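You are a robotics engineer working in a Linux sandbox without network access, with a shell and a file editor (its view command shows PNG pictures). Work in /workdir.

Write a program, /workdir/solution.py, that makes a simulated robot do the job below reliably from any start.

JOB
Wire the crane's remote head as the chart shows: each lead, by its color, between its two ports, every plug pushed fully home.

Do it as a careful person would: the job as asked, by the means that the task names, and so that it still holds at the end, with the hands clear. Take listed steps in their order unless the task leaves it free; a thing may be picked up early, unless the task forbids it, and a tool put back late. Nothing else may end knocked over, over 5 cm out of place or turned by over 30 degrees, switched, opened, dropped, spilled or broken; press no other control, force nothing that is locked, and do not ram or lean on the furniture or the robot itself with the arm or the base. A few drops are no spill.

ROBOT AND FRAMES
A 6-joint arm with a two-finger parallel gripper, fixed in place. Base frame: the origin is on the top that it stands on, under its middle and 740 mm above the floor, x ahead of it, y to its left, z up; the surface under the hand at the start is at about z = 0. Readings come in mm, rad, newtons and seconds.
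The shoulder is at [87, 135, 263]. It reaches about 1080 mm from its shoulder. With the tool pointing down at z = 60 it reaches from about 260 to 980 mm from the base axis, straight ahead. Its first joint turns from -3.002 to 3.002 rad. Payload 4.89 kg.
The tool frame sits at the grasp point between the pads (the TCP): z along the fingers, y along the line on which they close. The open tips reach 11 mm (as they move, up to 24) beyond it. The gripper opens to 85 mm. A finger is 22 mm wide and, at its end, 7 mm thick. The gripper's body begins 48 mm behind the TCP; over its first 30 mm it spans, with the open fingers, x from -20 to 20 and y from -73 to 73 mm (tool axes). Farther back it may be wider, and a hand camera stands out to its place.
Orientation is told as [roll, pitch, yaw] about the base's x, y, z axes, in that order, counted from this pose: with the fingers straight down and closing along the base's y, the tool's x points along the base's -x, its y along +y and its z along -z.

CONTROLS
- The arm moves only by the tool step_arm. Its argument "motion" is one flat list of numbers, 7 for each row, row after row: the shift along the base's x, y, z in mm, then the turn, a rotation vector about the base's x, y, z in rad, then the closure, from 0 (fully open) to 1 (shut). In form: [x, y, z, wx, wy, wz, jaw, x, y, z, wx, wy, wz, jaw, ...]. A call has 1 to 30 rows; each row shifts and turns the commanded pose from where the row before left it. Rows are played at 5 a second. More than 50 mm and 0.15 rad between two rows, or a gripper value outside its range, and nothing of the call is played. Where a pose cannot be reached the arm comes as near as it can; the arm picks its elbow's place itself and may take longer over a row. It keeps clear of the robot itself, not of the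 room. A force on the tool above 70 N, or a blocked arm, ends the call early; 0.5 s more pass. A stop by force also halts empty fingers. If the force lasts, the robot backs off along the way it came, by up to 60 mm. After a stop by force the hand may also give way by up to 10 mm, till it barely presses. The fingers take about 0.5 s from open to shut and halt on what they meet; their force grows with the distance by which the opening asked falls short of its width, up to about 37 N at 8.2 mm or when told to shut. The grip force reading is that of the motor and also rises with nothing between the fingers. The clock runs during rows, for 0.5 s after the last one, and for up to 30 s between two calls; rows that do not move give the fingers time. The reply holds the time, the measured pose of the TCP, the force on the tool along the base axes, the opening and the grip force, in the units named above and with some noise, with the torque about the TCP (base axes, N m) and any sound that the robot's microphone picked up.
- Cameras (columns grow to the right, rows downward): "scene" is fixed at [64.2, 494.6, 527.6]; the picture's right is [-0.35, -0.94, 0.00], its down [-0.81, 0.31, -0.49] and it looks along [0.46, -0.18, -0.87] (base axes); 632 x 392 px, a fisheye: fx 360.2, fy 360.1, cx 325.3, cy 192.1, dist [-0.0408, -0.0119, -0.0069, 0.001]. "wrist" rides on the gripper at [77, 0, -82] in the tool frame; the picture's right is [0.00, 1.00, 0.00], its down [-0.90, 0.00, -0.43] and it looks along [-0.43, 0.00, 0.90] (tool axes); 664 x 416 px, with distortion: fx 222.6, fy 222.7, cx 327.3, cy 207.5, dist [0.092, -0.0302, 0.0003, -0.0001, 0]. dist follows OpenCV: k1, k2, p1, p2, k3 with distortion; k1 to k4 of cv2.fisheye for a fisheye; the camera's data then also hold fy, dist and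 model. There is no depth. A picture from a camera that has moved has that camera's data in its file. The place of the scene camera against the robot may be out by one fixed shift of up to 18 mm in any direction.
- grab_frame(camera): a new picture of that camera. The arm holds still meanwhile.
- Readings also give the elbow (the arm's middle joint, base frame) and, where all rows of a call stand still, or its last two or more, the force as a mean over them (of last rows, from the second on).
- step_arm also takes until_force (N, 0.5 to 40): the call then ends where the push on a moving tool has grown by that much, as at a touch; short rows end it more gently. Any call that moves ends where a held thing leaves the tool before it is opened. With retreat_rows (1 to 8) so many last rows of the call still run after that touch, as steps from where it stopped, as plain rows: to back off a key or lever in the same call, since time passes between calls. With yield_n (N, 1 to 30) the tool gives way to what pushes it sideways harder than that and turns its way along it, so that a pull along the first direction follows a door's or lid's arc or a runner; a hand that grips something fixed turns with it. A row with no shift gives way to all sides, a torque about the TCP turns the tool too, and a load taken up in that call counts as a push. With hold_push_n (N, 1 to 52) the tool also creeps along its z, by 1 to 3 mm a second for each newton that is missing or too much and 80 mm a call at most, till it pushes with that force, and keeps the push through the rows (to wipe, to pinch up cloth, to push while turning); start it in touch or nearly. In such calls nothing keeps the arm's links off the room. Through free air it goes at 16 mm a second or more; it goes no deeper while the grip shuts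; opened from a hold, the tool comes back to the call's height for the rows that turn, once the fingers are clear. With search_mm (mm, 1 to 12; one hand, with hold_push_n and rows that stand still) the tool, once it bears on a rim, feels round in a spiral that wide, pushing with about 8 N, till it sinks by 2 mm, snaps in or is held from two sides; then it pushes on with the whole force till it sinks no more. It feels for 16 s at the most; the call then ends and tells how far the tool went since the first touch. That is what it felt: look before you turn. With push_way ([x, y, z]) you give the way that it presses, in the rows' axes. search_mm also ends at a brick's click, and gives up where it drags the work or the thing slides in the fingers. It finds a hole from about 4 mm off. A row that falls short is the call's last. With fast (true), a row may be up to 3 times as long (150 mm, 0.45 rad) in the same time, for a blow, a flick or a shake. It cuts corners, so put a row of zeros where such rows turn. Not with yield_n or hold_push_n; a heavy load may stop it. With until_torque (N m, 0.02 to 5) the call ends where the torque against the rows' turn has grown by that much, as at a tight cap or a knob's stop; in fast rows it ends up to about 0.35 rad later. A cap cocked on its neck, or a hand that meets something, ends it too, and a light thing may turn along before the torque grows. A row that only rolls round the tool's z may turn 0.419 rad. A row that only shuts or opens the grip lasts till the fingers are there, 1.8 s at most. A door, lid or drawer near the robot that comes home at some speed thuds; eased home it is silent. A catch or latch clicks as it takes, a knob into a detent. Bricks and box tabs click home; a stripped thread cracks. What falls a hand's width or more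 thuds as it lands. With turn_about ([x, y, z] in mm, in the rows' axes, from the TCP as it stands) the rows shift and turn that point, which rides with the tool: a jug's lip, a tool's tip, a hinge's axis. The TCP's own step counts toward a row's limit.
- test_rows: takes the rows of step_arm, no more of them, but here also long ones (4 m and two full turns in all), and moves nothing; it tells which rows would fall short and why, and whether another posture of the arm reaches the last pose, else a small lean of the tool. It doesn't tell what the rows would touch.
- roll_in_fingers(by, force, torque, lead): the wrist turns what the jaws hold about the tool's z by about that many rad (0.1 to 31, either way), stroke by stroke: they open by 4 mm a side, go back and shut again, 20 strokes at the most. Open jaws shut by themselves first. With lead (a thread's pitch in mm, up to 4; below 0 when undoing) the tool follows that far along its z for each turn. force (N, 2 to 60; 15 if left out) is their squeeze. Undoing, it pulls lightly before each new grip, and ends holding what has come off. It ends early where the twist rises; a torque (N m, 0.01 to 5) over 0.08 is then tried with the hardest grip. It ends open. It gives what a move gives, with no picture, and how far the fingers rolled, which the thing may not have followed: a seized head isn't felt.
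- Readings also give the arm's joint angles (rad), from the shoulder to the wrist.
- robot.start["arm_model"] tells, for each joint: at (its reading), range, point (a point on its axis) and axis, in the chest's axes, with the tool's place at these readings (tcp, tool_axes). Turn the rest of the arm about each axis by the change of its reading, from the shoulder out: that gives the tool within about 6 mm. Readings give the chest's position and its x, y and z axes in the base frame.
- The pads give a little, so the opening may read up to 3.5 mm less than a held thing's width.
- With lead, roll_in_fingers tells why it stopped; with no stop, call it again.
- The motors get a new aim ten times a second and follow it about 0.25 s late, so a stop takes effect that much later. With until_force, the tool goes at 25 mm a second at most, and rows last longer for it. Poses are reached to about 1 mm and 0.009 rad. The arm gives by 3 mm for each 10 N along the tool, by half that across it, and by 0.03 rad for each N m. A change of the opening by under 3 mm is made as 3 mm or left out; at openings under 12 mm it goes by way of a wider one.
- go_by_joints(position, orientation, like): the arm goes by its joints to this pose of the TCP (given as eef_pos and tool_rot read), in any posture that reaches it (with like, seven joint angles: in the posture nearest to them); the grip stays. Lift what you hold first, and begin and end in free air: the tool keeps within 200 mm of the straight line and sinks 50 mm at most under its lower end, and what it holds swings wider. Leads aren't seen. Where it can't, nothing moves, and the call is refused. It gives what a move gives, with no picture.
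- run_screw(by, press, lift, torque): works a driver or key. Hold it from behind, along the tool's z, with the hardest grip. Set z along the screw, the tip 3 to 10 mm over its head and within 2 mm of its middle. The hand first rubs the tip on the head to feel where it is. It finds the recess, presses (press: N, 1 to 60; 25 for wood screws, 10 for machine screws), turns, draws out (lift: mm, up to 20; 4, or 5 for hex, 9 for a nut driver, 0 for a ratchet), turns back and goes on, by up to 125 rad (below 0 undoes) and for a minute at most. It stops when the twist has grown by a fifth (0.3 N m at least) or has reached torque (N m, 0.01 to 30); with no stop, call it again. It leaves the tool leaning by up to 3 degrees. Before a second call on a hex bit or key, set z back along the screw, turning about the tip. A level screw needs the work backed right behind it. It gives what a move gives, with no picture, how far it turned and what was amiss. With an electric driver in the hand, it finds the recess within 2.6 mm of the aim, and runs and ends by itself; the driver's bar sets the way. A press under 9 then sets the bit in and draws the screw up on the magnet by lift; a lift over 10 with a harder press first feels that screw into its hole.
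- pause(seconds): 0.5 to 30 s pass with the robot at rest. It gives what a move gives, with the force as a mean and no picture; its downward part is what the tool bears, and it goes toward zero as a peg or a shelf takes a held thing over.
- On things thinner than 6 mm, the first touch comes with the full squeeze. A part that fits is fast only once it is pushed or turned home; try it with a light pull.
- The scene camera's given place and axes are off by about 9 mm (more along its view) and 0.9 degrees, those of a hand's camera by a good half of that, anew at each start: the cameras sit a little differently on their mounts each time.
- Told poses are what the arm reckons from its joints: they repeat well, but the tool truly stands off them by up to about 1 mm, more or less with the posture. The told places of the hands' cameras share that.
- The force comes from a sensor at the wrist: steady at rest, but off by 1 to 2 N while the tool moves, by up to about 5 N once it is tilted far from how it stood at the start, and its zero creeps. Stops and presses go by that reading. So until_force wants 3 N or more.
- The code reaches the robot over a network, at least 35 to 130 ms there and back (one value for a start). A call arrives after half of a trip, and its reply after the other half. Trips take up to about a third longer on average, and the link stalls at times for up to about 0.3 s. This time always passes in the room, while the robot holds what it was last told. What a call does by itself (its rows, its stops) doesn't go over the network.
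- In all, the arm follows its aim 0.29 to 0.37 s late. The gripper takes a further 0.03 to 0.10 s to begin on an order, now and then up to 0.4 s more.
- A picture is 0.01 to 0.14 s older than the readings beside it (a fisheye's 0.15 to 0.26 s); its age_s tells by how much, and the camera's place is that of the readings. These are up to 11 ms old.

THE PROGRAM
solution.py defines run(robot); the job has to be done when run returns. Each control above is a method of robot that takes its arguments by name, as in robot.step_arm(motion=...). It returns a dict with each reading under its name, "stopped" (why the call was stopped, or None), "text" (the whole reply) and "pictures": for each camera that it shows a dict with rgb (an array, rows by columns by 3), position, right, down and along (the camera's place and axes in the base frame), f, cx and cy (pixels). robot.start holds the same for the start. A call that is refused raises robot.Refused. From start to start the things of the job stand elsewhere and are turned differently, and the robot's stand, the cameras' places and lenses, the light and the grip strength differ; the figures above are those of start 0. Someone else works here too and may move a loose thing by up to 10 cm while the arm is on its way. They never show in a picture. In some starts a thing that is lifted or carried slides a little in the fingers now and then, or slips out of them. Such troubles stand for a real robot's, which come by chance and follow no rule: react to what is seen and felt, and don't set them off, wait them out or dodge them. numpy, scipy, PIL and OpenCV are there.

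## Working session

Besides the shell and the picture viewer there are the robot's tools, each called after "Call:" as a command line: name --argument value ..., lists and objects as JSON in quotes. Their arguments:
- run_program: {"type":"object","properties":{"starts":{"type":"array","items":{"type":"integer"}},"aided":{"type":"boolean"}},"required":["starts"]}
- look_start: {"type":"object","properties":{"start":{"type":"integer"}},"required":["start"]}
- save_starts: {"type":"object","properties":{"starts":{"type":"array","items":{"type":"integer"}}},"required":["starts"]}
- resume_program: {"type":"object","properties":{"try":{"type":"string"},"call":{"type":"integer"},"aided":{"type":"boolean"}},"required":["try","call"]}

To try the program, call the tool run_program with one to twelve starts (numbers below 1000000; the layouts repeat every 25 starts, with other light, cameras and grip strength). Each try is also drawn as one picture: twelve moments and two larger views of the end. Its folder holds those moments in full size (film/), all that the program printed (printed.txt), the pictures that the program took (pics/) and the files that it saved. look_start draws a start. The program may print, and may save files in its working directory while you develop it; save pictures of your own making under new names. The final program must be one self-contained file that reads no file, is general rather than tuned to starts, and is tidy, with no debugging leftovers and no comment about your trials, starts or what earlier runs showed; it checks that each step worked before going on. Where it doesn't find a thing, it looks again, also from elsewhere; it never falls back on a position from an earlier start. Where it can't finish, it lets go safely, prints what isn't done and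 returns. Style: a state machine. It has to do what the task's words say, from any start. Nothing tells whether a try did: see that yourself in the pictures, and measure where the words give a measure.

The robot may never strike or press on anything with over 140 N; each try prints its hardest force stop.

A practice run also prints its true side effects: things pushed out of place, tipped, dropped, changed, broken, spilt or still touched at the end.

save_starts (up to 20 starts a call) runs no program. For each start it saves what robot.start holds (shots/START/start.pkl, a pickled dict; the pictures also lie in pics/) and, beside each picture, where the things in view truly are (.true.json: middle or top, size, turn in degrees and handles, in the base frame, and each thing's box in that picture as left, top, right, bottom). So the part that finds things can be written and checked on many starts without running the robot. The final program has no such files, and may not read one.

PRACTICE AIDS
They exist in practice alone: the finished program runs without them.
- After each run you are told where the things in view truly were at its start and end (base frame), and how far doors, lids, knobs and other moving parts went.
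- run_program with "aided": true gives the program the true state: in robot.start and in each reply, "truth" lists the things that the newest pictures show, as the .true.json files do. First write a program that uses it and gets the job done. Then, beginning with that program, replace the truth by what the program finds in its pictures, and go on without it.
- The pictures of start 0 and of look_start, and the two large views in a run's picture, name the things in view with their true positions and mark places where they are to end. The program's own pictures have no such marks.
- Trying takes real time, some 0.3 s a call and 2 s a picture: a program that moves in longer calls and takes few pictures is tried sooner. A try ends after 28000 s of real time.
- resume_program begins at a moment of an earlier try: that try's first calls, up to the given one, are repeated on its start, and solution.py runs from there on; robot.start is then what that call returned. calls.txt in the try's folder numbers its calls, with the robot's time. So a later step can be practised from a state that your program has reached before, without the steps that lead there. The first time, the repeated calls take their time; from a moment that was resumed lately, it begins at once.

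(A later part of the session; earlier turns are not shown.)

View /workdir/tmp/m0.png

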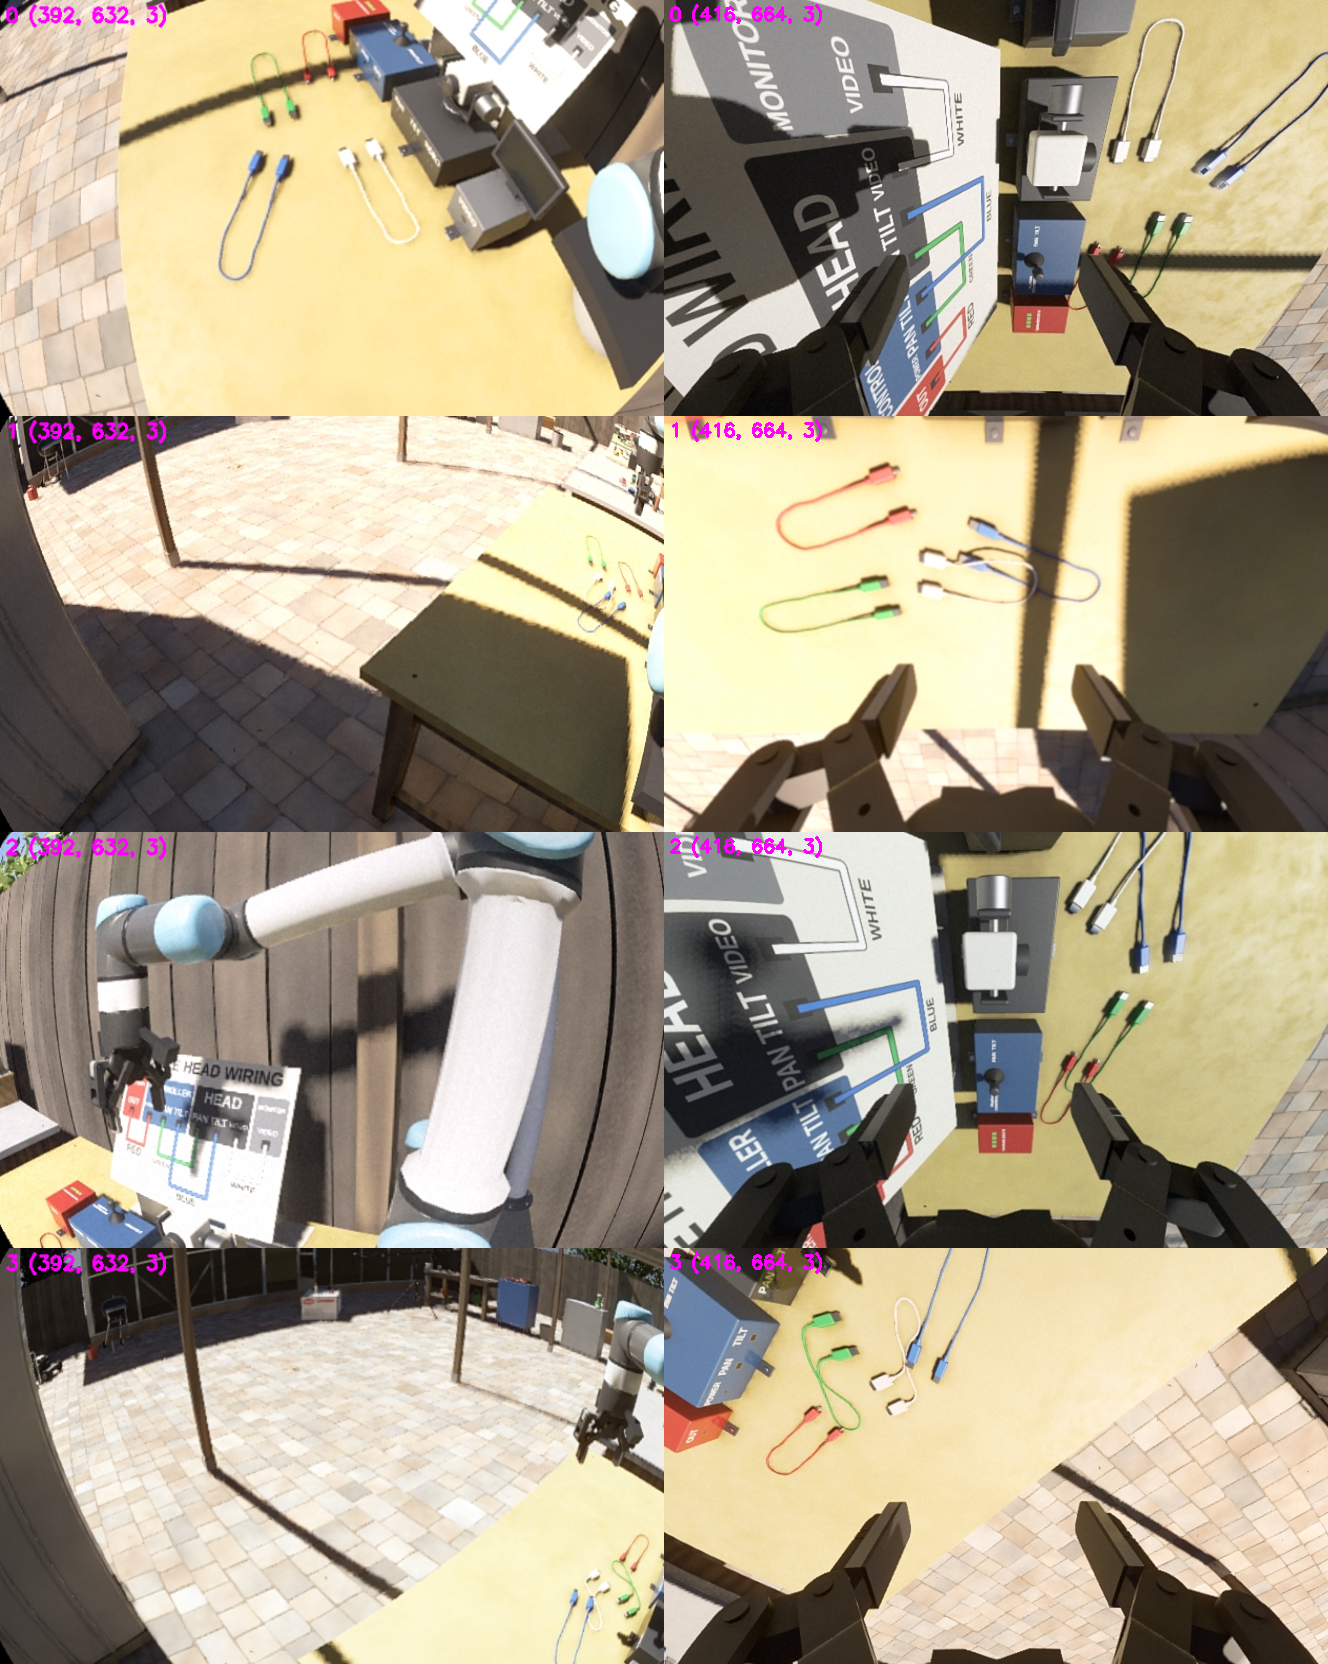

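View /workdir/tmp/m1.png

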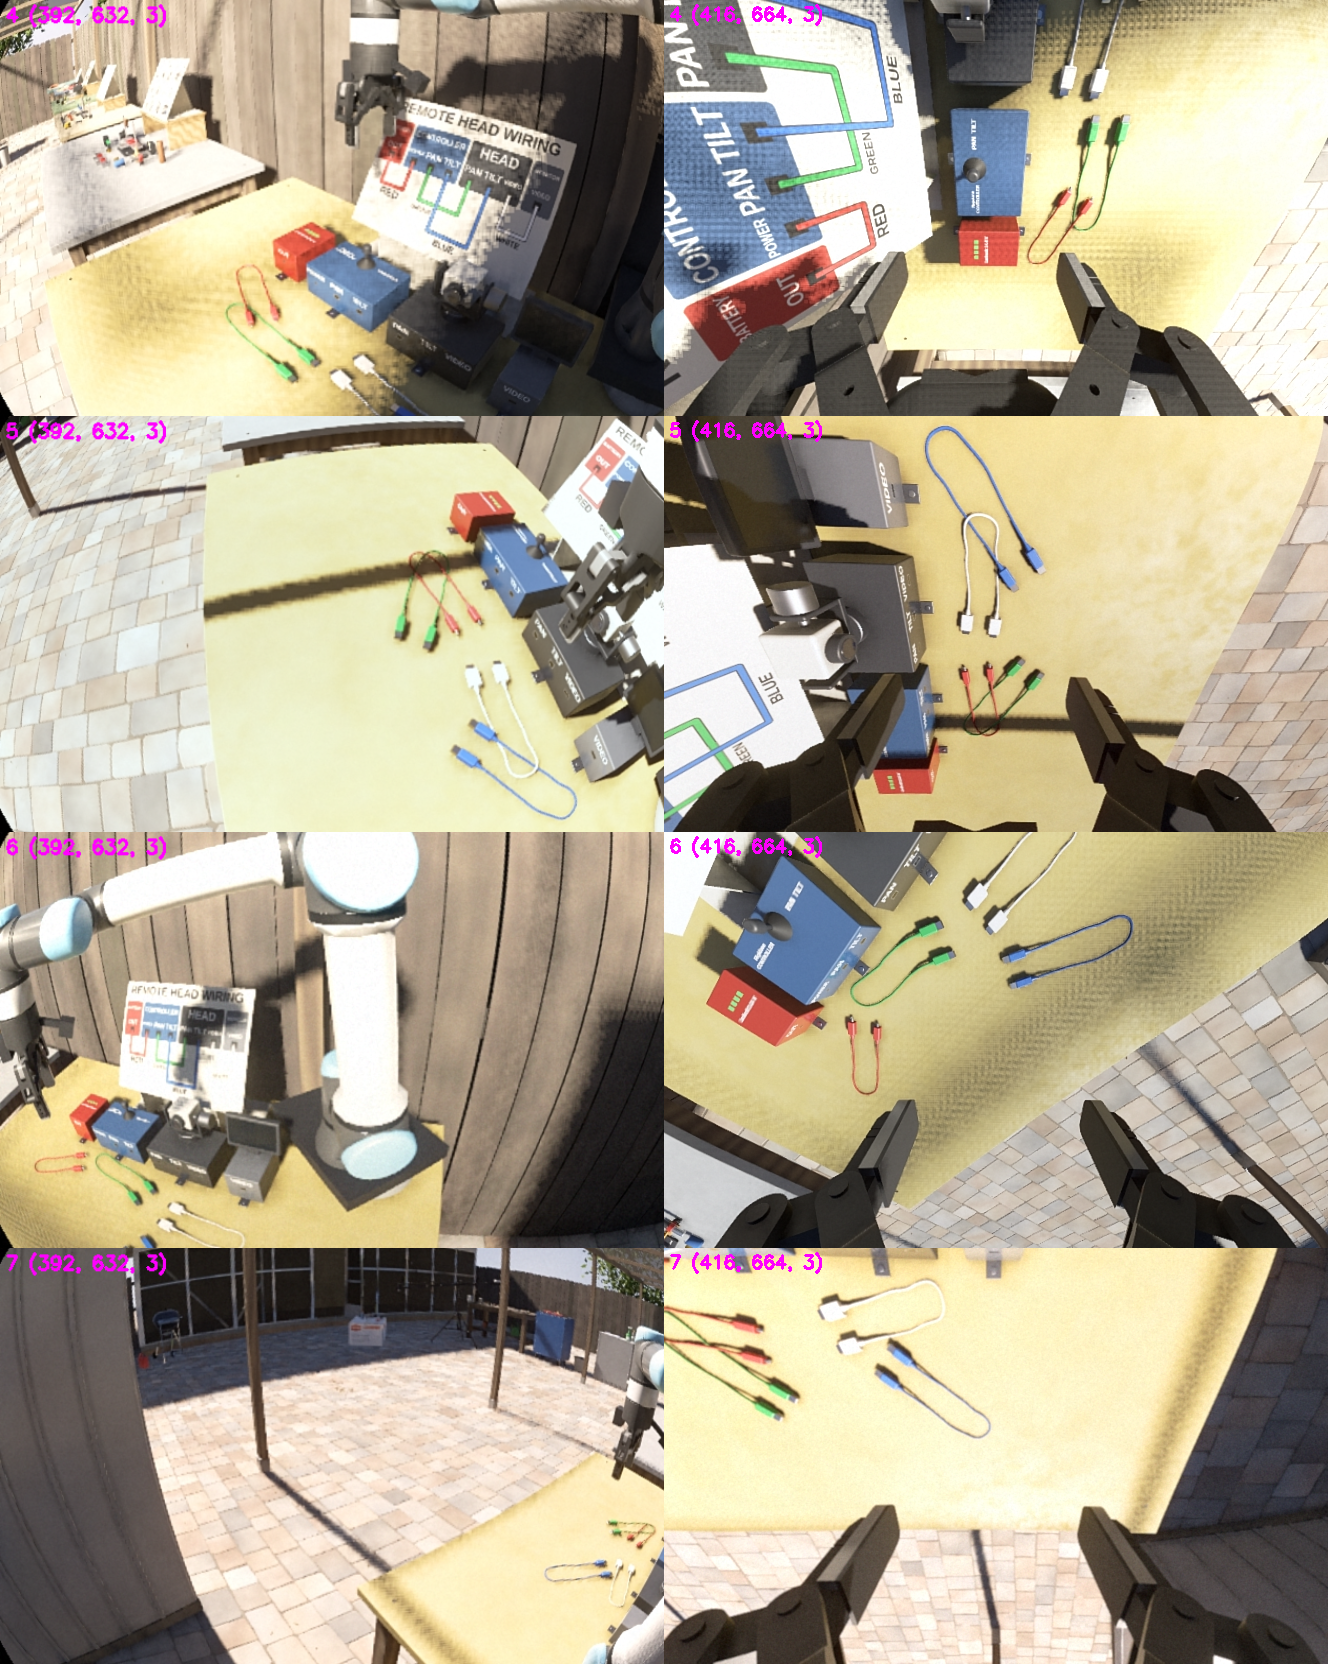

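View /workdir/tmp/m2.png

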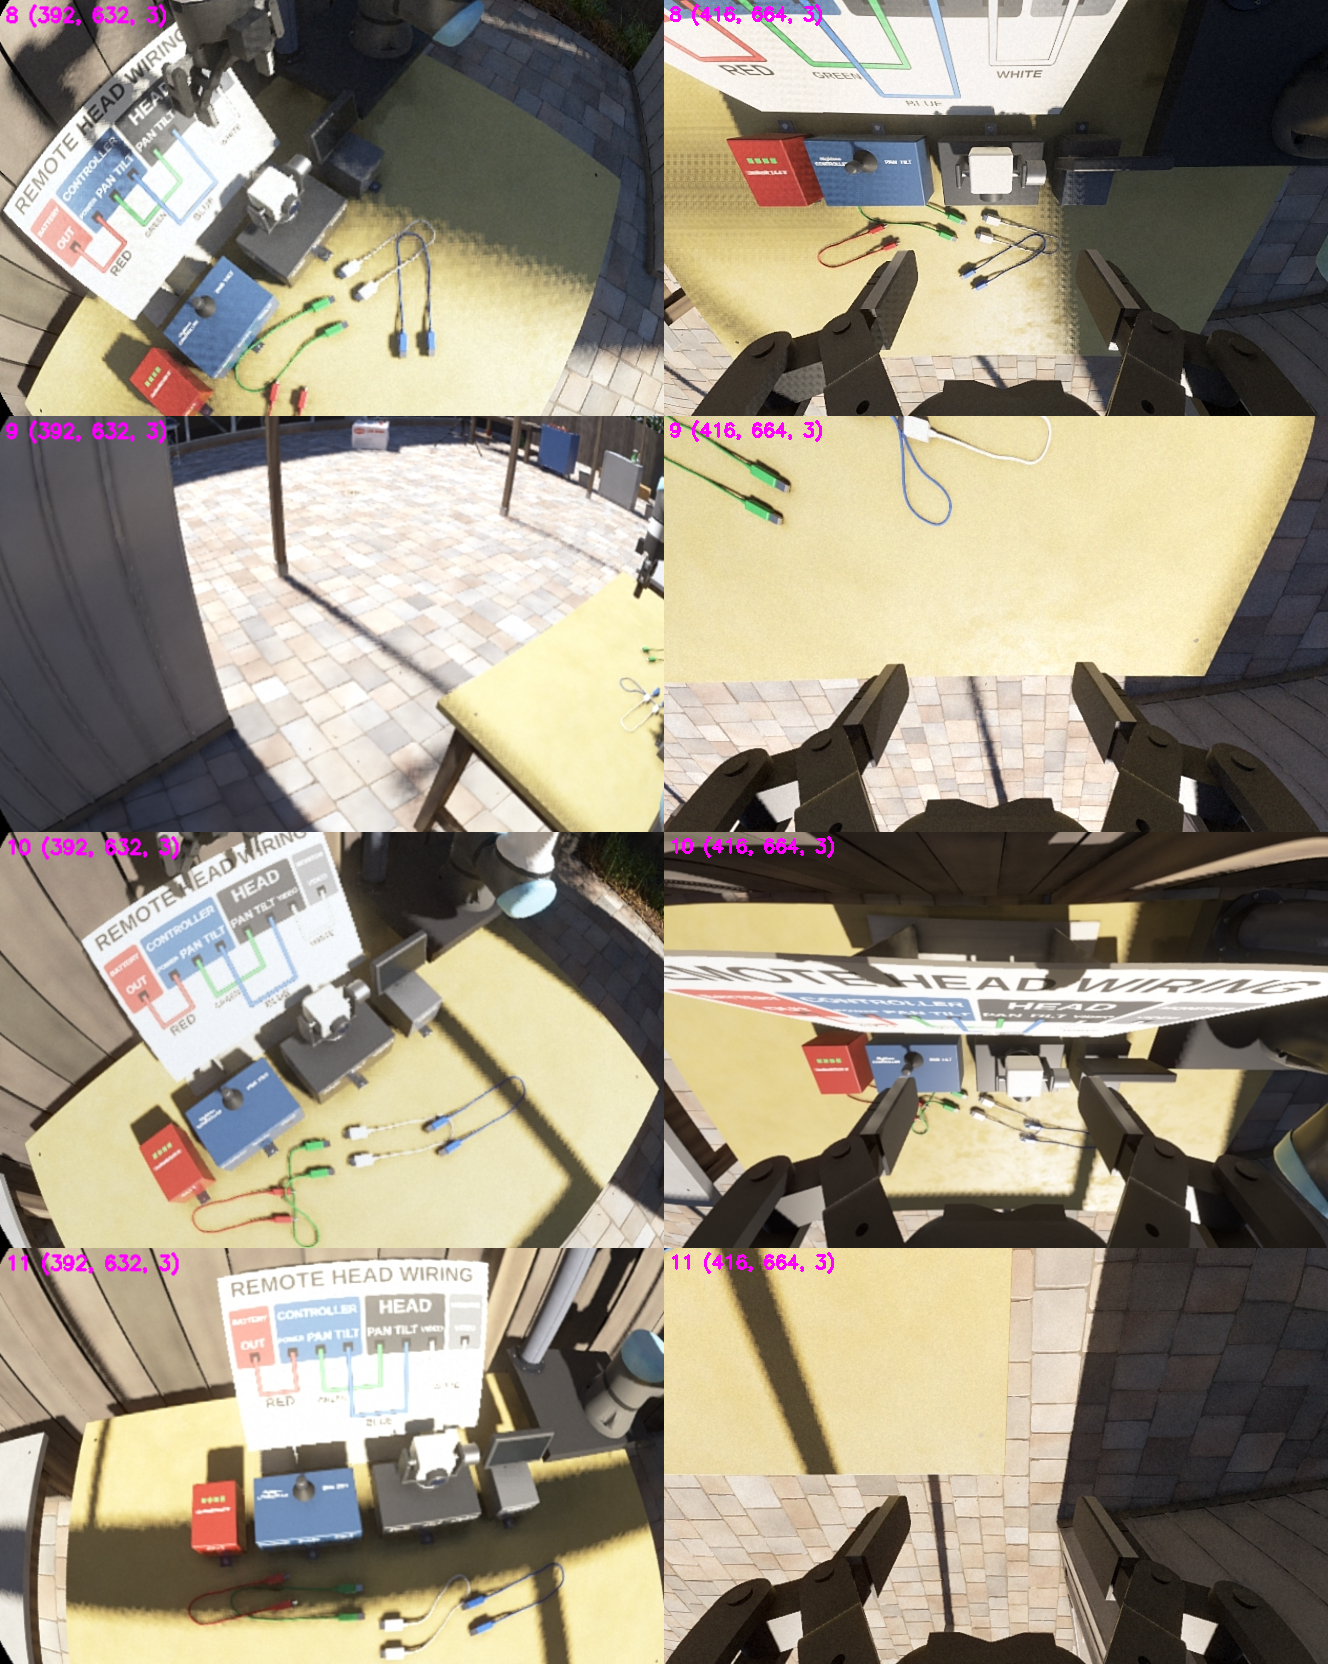

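Call:
save_starts --starts '[20,21,22,23,24,25,26,27,28,50]'

```text
shots/20: start.pkl, pics/000_scene.true.json, pics/000_wrist.true.json
shots/21: start.pkl, pics/000_scene.true.json, pics/000_wrist.true.json
shots/22: start.pkl, pics/000_scene.true.json, pics/000_wrist.true.json
shots/23: start.pkl, pics/000_scene.true.json, pics/000_wrist.true.json
shots/24: start.pkl, pics/000_scene.true.json, pics/000_wrist.true.json
shots/25: start.pkl, pics/000_scene.true.json, pics/000_wrist.true.json
shots/26: start.pkl, pics/000_scene.true.json, pics/000_wrist.true.json
shots/27: start.pkl, pics/000_scene.true.json, pics/000_wrist.true.json
shots/28: start.pkl, pics/000_scene.true.json, pics/000_wrist.true.json
shots/50: start.pkl, pics/000_scene.true.json, pics/000_wrist.true.json
```

```bash
cd /workdir; cat > tmp/mont2.py <<'E'
import cv2,numpy as np,sys,pickle
ims=[]
for s in list(range(12,28)):
    d=pickle.load(open(f'shots/{s}/start.pkl','rb'))
    for c in ('scene','wrist'):
        im=d['pictures'][c]['rgb'][:,:,::-1].copy()
        im=cv2.resize(im,(400,250),interpolation=cv2.INTER_AREA)
        cv2.putText(im,f'{s}',(5,20),0,0.6,(255,0,255),2)
        ims.append(im)
    print(s,d['eef_pos'],d['tool_rot'],np.round(d['pictures']['scene']['position']))
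cv2.imwrite('tmp/m3.png',np.vstack([np.hstack(ims[i:i+4]) for i in range(0,32,4)]))
E
python3 tmp/mont2.py
```

```text
12 [610.7, 22.7, 353.0] [0.0, 0.0, 0.0] [202. 632. 697.]
13 [450.1, -169.9, 381.3] [0.0, 0.0, 0.002] [ 387. -504.  687.]
14 [203.0, -475.7, 332.8] [0.0, 0.0, 0.0] [ 390. -508.  527.]
15 [148.3, -541.9, 323.2] [0.0, 0.0, -0.002] [410. 628. 535.]
16 [381.6, -488.4, 371.6] [0.002, 0.0, 0.0] [ 244. -643.  697.]
17 [379.9, -225.7, 350.5] [0.002, 0.002, -0.002] [ 239. -504.  691.]
18 [602.1, -21.6, 309.7] [0.0, 0.0, 0.0] [401. 470. 559.]
19 [622.9, 102.4, 331.6] [0.0, -0.002, 0.001] [411. 478. 696.]
20 [167.5, 604.5, 374.2] [0.0, 0.0, 0.002] [235. 649. 688.]
21 [291.0, 375.4, 294.1] [0.0, 0.001, 0.002] [384. 629. 539.]
22 [425.3, -485.2, 388.4] [0.0, 0.0, 0.0] [420. 484. 698.]
23 [166.1, -592.1, 321.2] [0.0, -0.002, -0.002] [376. 631. 710.]
24 [409.4, -483.1, 381.3] [0.0, 0.0, 0.0] [419. 476. 717.]
25 [403.2, 311.9, 377.8] [0.0, 0.0, 0.0] [ 55. 497. 684.]
26 [147.6, -609.8, 325.7] [0.0, 0.0, 0.0] [ 414. -639.  690.]
27 [643.6, -64.9, 331.8] [0.0, 0.0, 0.0] [ 80. 496. 550.]
```

View /workdir/tmp/m3.png

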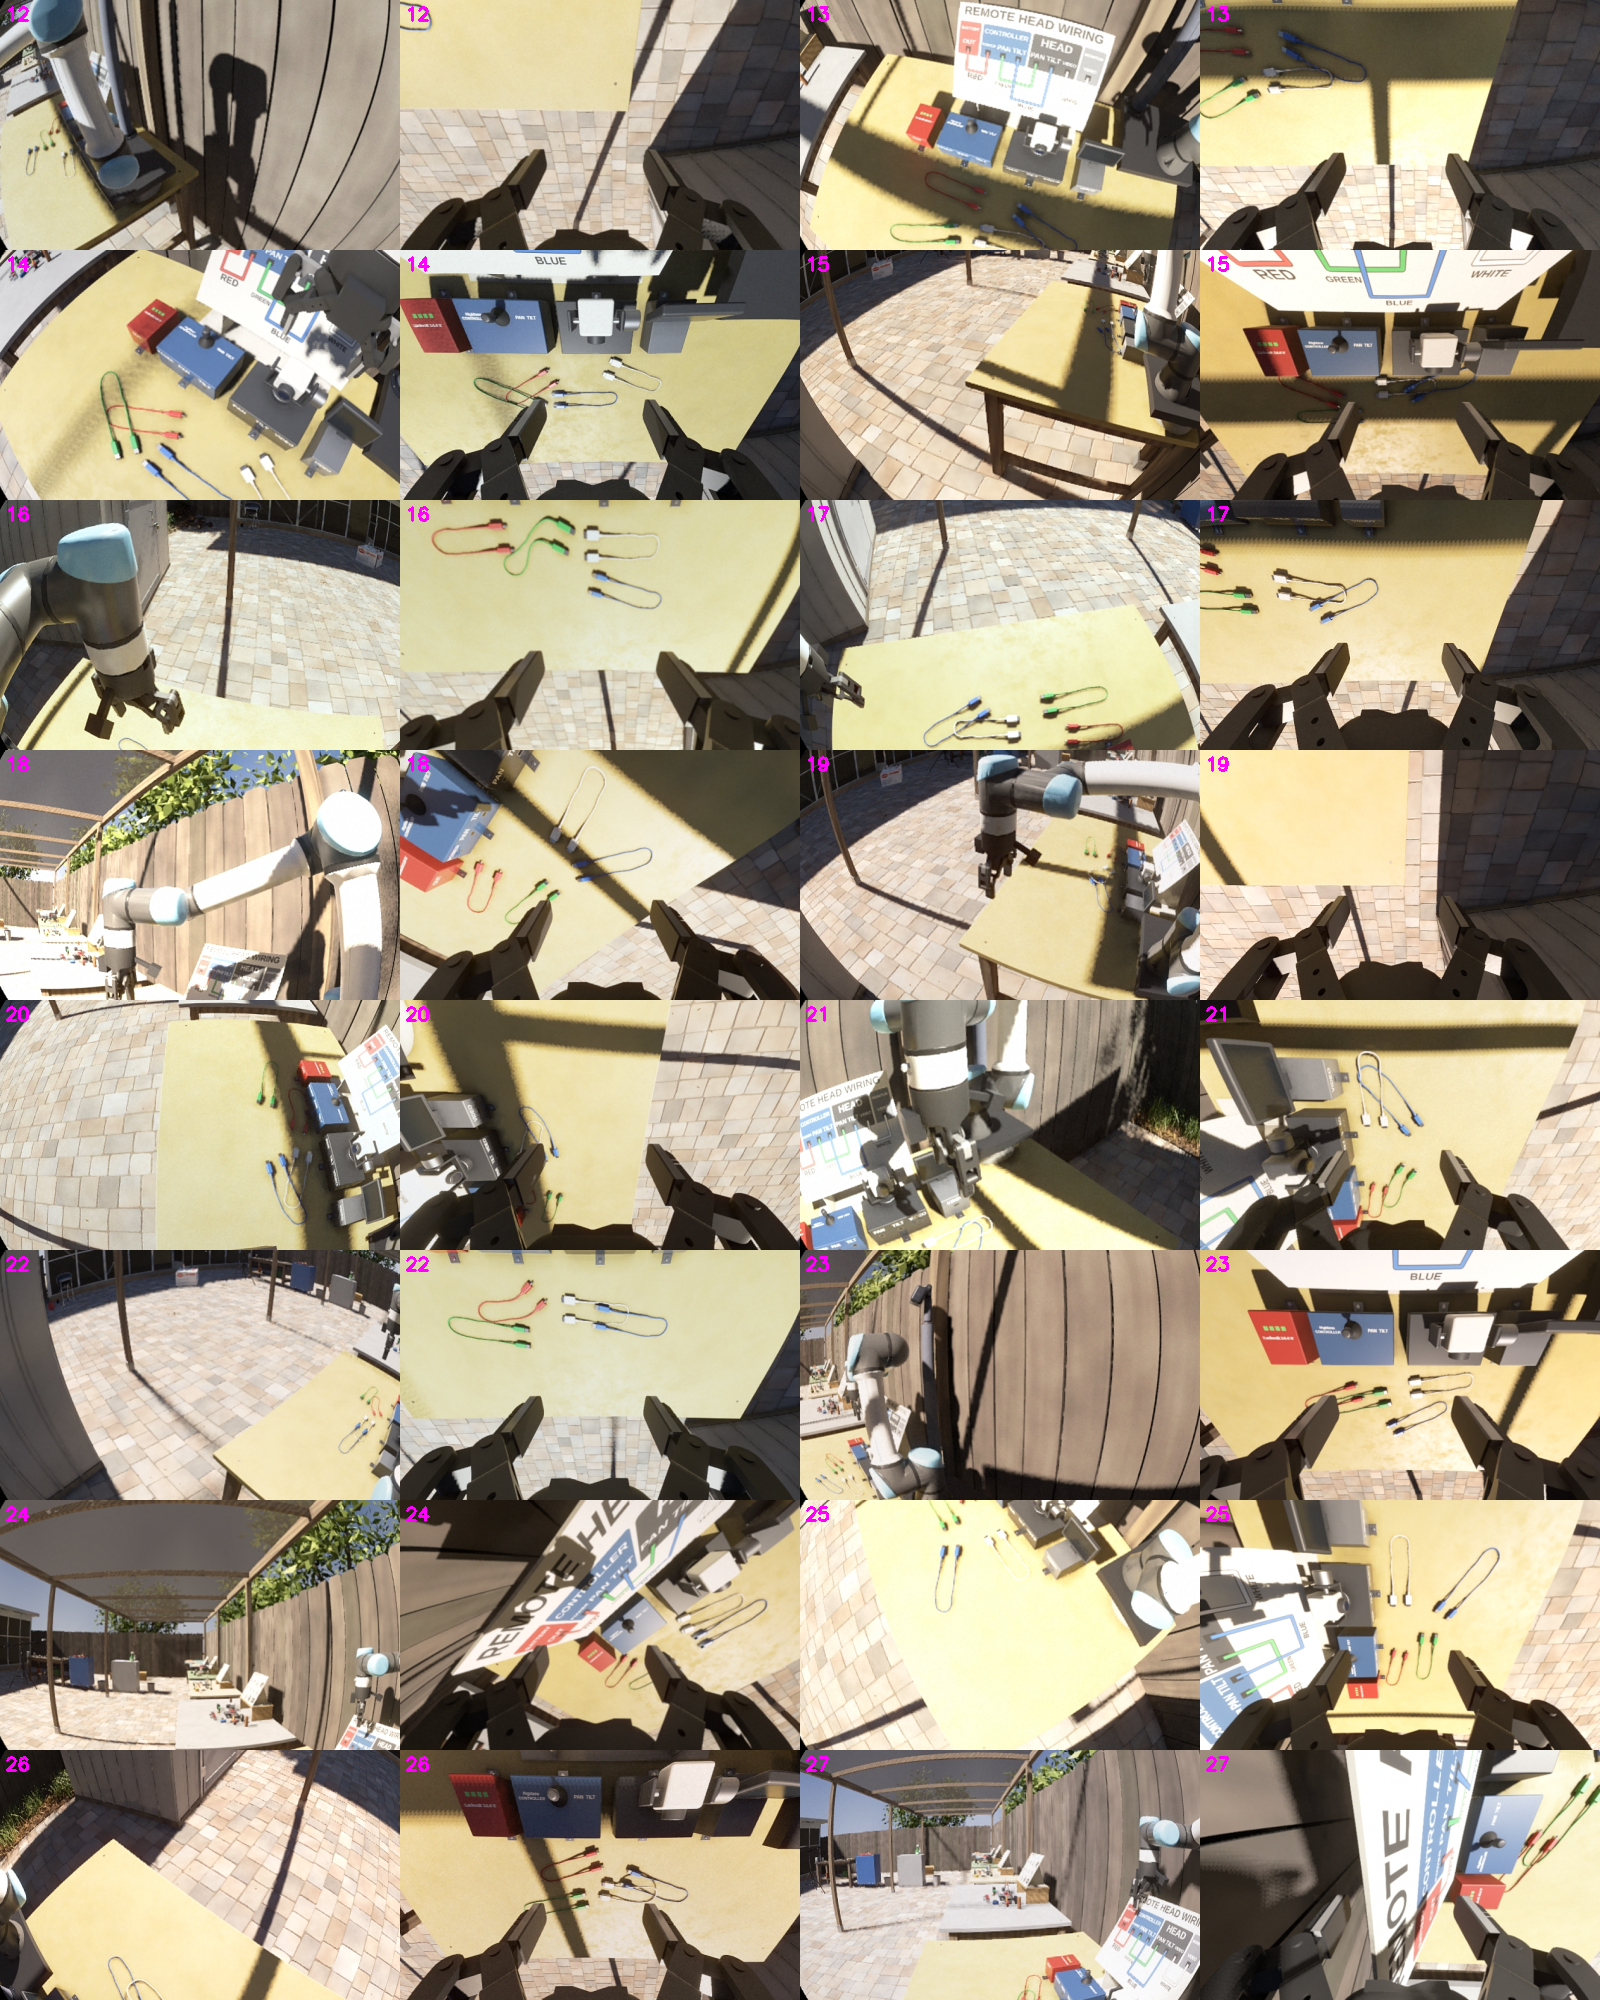

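```bash
cd /workdir; cat > solution.py <<'E'
import numpy as np, pickle, time, os, sys
from scipy.spatial.transform import Rotation as Rot
R0=np.diag([-1.,1,-1])
def tool(yaw,tilt=0.):
    return Rot.from_euler('z',yaw).as_matrix()@Rot.from_euler('y',-tilt).as_matrix()@R0
class A:
    def __init__(s,robot):
        s.r=robot; s.up(robot.start); s.jaw=0.; s.n=0
    def up(s,o):
        s.o=o; s.p=np.array(o['eef_pos']); s.R=Rot.from_euler('xyz',o['tool_rot']).as_matrix()@R0
    def go(s,p,R,**k):
        d=np.array(p)-s.p; w=Rot.from_matrix(R@s.R.T).as_rotvec()
        n=int(max(np.linalg.norm(d)/40,np.linalg.norm(w)/0.14))+1
        t=time.time()
        o=s.r.step_arm(motion=[float(x) for x in (list(d/n)+list(w/n)+[s.jaw])*n],**k); s.up(o)
        print('go',p,'->',o['eef_pos'],o['tool_rot'],o['joint angles'],o['stopped'],list(o.get('pictures',{})),round(time.time()-t,2),o['time'])
    def pic(s,cam='wrist'):
        t=time.time()
        o=s.r.grab_frame(camera=cam); s.n+=1
        pickle.dump(o,open(f'e{s.n}.pkl','wb')); print('pic',s.n,round(time.time()-t,2),list(o))
        return o
def run(robot):
    print(os.getcwd(),sys.version,os.listdir('.'),os.path.exists('/workdir/tmp'))
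    a=A(robot); D=np.radians
    a.go([434,63,450],tool(0)); print(a.o['text'])
    a.go([550,380,400],tool(D(-90)))
    a.go([550,380,220],tool(D(-90))); o=a.pic(); print(o['text']); print(o.get('truth'))
    a.go([550,360,120],tool(D(-90),D(30))); a.pic()
    for x in (760,670,600,480,400,290):
        a.go([x,290,50],tool(D(-90),D(30))); a.pic()
    a.go([450,330,120],tool(0)); a.go([450,320,25],tool(0)); a.pic()
    a.go([480,480,40],tool(0)); a.go([490,475,25],tool(0)); a.pic()
    a.go([600,430,25],tool(0)); a.pic()
    a.go([670,330,25],tool(0)); a.pic()
    a.go([670,330,125],tool(0)); a.pic('scene')
E
```

```text
(no output)
```

Call:
run_program --starts '[0]' --aided true

```text
start 0: the program ran to its end; ended at 33 s after 30 calls; force stops 0; side effects: none; picture: runs/004_start0/film.png
truly, at the start (base frame, mm): red lead middle [781.0, 295.0, 3.0]; red plug middle [678.0, 346.0, 7.0], turned 77.0 degrees; red plug middle [666.0, 295.0, 7.0], turned 77.0 degrees; green lead middle [726.0, 426.0, 3.0]; green plug middle [598.0, 457.0, 7.0], turned 88.0 degrees; green plug middle [596.0, 405.0, 7.0], turned 88.0 degrees; blue lead middle [378.0, 549.0, 3.0]; blue plug middle [500.0, 499.0, 7.0], turned -124.0 degrees; blue plug middle [471.0, 456.0, 7.0], turned -124.0 degrees; white lead middle [336.0, 318.0, 3.0]; white plug middle [447.0, 347.0, 7.0], turned -89.0 degrees; white plug middle [449.0, 295.0, 7.0], turned -89.0 degrees; wiring chart middle [520.0, -18.0, 183.0], turned -180.0 degrees
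truly, at the end (base frame, mm): red lead middle [781.0, 295.0, 3.0]; red plug middle [678.0, 346.0, 7.0], turned 77.0 degrees; red plug middle [666.0, 295.0, 7.0], turned 77.0 degrees; green lead middle [726.0, 426.0, 3.0]; green plug middle [599.0, 455.0, 7.0], turned 89.0 degrees; green plug middle [596.0, 405.0, 7.0], turned 88.0 degrees; blue lead middle [378.0, 549.0, 3.0]; blue plug middle [500.0, 499.0, 7.0], turned -124.0 degrees; blue plug middle [471.0, 456.0, 7.0], turned -124.0 degrees; white lead middle [336.0, 318.0, 3.0]; white plug middle [447.0, 347.0, 7.0], turned -89.0 degrees; white plug middle [449.0, 295.0, 7.0], turned -89.0 degrees; wiring chart middle [520.0, -18.0, 183.0], turned -180.0 degrees
574] [0.579, 0.672, 0.0, 1.543, 1.911, 2.002, 2.22] None [] 0.58 8.2
pic 2 0.83 ['stopped', 'text', 'taken', 'truth', 'pictures']
go [760, 290, 50] -> [759.2, 289.5, 49.9] [0.0, -0.522, -1.576] [0.365, 1.035, 0.0, 1.073, 1.902, 2.054, 1.991] None [] 0.64 10.3
pic 3 0.63 ['stopped', 'text', 'taken', 'truth', 'pictures']
go [670, 290, 50] -> [670.7, 290.3, 49.6] [0.004, -0.522, -1.566] [0.41, 0.876, 0.0, 1.401, 2.058, 2.049, 2.028] None [] 0.46 11.9
pic 4 0.76 ['stopped', 'text', 'taken', 'truth', 'pictures']
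go [600, 290, 50] -> [599.7, 290.4, 50.5] [0.003, -0.529, -1.574] [0.454, 0.775, 0.0, 1.602, 2.128, 2.042, 2.087] None [] 0.4 13.3
pic 5 0.52 ['stopped', 'text', 'taken', 'truth', 'pictures']
go [480, 290, 50] -> [479.9, 290.2, 49.7] [-0.005, -0.526, -1.569] [0.545, 0.627, 0.0, 1.892, 2.224, 2.011, 2.182] None [] 0.45 14.9
pic 6 0.53 ['stopped', 'text', 'taken', 'truth', 'pictures']
go [400, 290, 50] -> [400.0, 289.8, 49.7] [-0.002, -0.526, -1.571] [0.625, 0.543, 0.0, 2.056, 2.269, 1.988, 2.267] None [] 0.4 16.2
pic 7 0.51 ['stopped', 'text', 'taken', 'truth', 'pictures']
go [290, 290, 50] -> [290.2, 289.4, 49.8] [0.003, -0.515, -1.573] [0.77, 0.44, 0.0, 2.239, 2.306, 1.936, 2.41] None [] 0.45 17.8
pic 8 0.79 ['stopped', 'text', 'taken', 'truth', 'pictures']
go [450, 330, 120] -> [450.1, 330.7, 121.3] [-0.002, -0.002, 0.007] [0.438, 0.34, 0.0, 2.105, 2.445, 1.573, 0.433] None [] 0.94 21.1
go [450, 320, 25] -> [449.5, 320.3, 24.6] [-0.002, 0.0, 0.0] [0.419, 0.557, 0.0, 2.159, 2.716, 1.573, 0.419] None [] 0.46 22.7
pic 9 0.58 ['stopped', 'text', 'taken', 'truth', 'pictures']
go [480, 480, 40] -> [479.9, 479.2, 39.8] [0.002, -0.001, -0.004] [0.639, 0.707, 0.0, 1.754, 2.463, 1.571, 0.644] None [] 0.76 24.6
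go [490, 475, 25] -> [490.3, 474.8, 25.5] [0.003, 0.0, 0.003] [0.623, 0.738, 0.0, 1.745, 2.485, 1.569, 0.62] None [] 0.35 25.7
pic 10 0.46 ['stopped', 'text', 'taken', 'truth', 'pictures']
go [600, 430, 25] -> [600.4, 430.8, 24.7] [0.003, 0.002, 0.002] [0.476, 0.819, 0.0, 1.571, 2.389, 1.567, 0.475] None [] 0.45 27.2
pic 11 0.53 ['stopped', 'text', 'taken', 'truth', 'pictures']
go [670, 330, 25] -> [670.0, 330.0, 25.0] [-0.005, 0.002, -0.007] [0.304, 0.824, 0.0, 1.559, 2.379, 1.576, 0.311] None [] 0.91 29.9
pic 12 0.86 ['stopped', 'text', 'taken', 'truth', 'pictures']
go [670, 330, 125] -> [669.8, 329.9, 124.9] [0.0, -0.009, 0.002] [0.302, 0.665, 0.0, 1.538, 2.21, 1.574, 0.3] None [] 0.67 32.5
pic 13 0.75 ['stopped', 'text', 'taken', 'truth', 'pictures']
```

```bash
cd /workdir; ls runs/004_start0 runs/004_start0/*/; head -c 2500 runs/004_start0/printed.txt; head -20 runs/004_start0/calls.txt | cut -c1-200; ls
```

```text
runs/004_start0:
calls.txt
e1.pkl
e10.pkl
e11.pkl
e12.pkl
e13.pkl
e2.pkl
e3.pkl
e4.pkl
e5.pkl
e6.pkl
e7.pkl
e8.pkl
e9.pkl
film
film.png
pics
printed.txt
solution.py

runs/004_start0/film/:
00_0s.png
01_6s.png
02_6s.png
03_12s.png
04_18s.png
05_18s.png
06_23s.png
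07_23s.png
08_30s.png
09_33s.png
10_33s.png
11_33s.png

runs/004_start0/pics/:
000_scene.json
000_scene.png
000_wrist.json
000_wrist.png
005_wrist.json
005_wrist.png
007_wrist.json
007_wrist.png
009_wrist.json
009_wrist.png
012_wrist.json
012_wrist.png
014_wrist.json
014_wrist.png
016_wrist.json
016_wrist.png
018_wrist.json
018_wrist.png
021_wrist.json
021_wrist.png
024_wrist.json
024_wrist.png
028_wrist.json
028_wrist.png
030_wrist.json
030_wrist.png
033_wrist.json
033_wrist.png
035_scene.json
035_scene.png
/workdir/runs/004_start0 3.13.15 (main, Aug  5 2026, 12:25:43) [GCC 15.3.0] ['.link', 'solution.py', 'printed.txt', 'pics'] True
go [434, 63, 450] -> [433.8, 63.4, 450.4] [0.0, -0.002, 0.0] [-0.194, -0.328, 0.0, 1.831, 1.504, 1.571, -0.192] None [] 0.44 1.4
time: 1.4
eef_pos: [433.8, 63.4, 450.4]
tool_rot: [0.0, -0.002, 0.0]
contact_force: [-0.2, 0.2, 0.1]
moment: [-0.02, -0.01, -0.01]
grip_width: 85.2
grip_force: 0.0
joint angles: [-0.194, -0.328, 0.0, 1.831, 1.504, 1.571, -0.192]
elbow: [-72.8, 33.0, 665.0]
joints allow a turn about the tool's z of: [3.142, -2.793]
chest position: [0.0, -0.0, 263.0]
chest axes: [[1.0, 0.0, 0.0], [0.0, 1.0, 0.0], [0.0, 0.0, 1.0]]
go [550, 380, 400] -> [550.6, 380.2, 399.4] [-0.004, -0.002, -1.571] [0.442, 0.278, 0.0, 1.37, 1.642, 1.571, 2.012] None [] 0.93 4.6
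go [550, 380, 220] -> [549.5, 379.5, 219.9] [0.003, 0.004, -1.569] [0.442, 0.393, 0.0, 1.696, 2.094, 1.569, 2.011] None [] 0.57 6.4
pic 1 1.01 ['stopped', 'text', 'taken', 'truth', 'pictures']
taken
[{'name': 'red lead', 'centre': [781.0, 295.0, 3.0], 'corners': [[694.0, 288.0, 7.0], [843.0, 263.0, 2.0], [848.0, 300.0, 2.0], [706.0, 339.0, 7.0]], 'top_z': 7.0}, {'name': 'red plug', 'centre': [678.0, 346.0, 7.0], 'size': [13.0, 13.0, 42.0], 'yaw': 77.0, 'tilt': 90, 'foot_top_z': [0.0, 13.0]}, {'name': 'red plug', 'centre': [666.0, 295.0, 7.0], 'size': [13.0, 13.0, 42.0], 'yaw': 77.0, 'tilt': 90, 'foot_top_z': [0.0, 13.0]}, {'name': 'green lead', 'centre': [726.0, 426.0, 3.0], 'corners': [[626.0, 404.0, 7.0], [807.0, 404.0, 2.0], [810.0, 436.0, 2.0], [629.0, 456.0, 7.0]], 'top_z': 7.0}, {'name': 'green plug', 'centre': [598.0, 457.0, 7.0], 'size': [15.0, 14.0, 45.0], 'yaw': 88.0, 'tilt': 90, 'foot_top_z': [0.0, 14.0]}, {'name': 'green plug', 'centre': [596.0, 405.0, 7.0], 'size': [15.0, 14.0, 45.0], 'yaw': 88.0, 'tilt': 90, 'foot_top_z': [0.0, 14.0]}, {'name': 'blue lead', 'centre': [378.0, 549.0, 3.0], 'corners': [[299.0, 579.0, 2.0], [446.0, 473.0, 7.0], [475.0, 516.0, 7.0], [322.0, 606.0, 2.0]], 'top_z': 7.0}, {'name': 'blue plug', 'centre': [500.0, 499.0, 7.0], 'size': [15.0, 14.0, 45.0], 'yaw': -124.0, 'tilt': 90, 'foot_top_z': [0.0, 14.0]}, {'name': 'blue plug', 'centre': [471.0, 456.0, 7.0], 'size': [15.0, 14.0, 45.0], 'yaw': -124.0, 'tilt': 90, 'foot_top_z': [0.0, 14.0]}, {'name': 'white lead', 'centre': [336.0, 318.0, 3.0], 'corners': [[271.0, 336.0, 2.0], [271.0, 295.0, 2.0], [420.0, 294.0, 7.0], [419.0, 346.0, 7.0]], 'top_z': 7.0}, {'name': 'white plug', 'c1 1.4 s step_arm
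2 4.6 s step_arm
3 6.4 s step_arm
4 6.6 s grab_frame
5 8.2 s step_arm
6 8.3 s grab_frame
7 10.3 s step_arm
8 10.5 s grab_frame
9 11.9 s step_arm
10 12.1 s grab_frame
11 13.3 s step_arm
12 13.5 s grab_frame
13 14.9 s step_arm
14 15.0 s grab_frame
15 16.2 s step_arm
16 16.4 s grab_frame
17 17.8 s step_arm
18 17.9 s grab_frame
19 21.1 s step_arm
20 22.7 s step_arm
pics
runs
shots
solution.py
start0
tmp
```

```bash
cd /workdir; cat > tmp/grid.py <<'E'
import cv2,numpy as np,sys
# usage: grid.py out cols scale files...
out,cols,sc=sys.argv[1],int(sys.argv[2]),float(sys.argv[3])
ims=[]
for f in sys.argv[4:]:
    im=cv2.imread(f); im=cv2.resize(im,(int(664*sc),int(416*sc)),interpolation=cv2.INTER_AREA if sc<1 else cv2.INTER_CUBIC)
    cv2.putText(im,f.split('/')[-1][:-4],(3,14),0,0.45,(255,0,255),1); ims.append(im)
while len(ims)%cols: ims.append(ims[0]*0)
cv2.imwrite(out,np.vstack([np.hstack(ims[i:i+cols]) for i in range(0,len(ims),cols)]))
E
P=runs/004_start0/pics; python3 tmp/grid.py tmp/g.png 2 1 $P/005_wrist.png $P/007_wrist.png $P/009_wrist.png $P/012_wrist.png $P/014_wrist.png $P/016_wrist.png $P/018_wrist.png $P/021_wrist.png;  python3 tmp/grid.py tmp/g2.png 2 1 $P/024_wrist.png $P/028_wrist.png $P/030_wrist.png $P/033_wrist.png
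```

```text
(no output)
```

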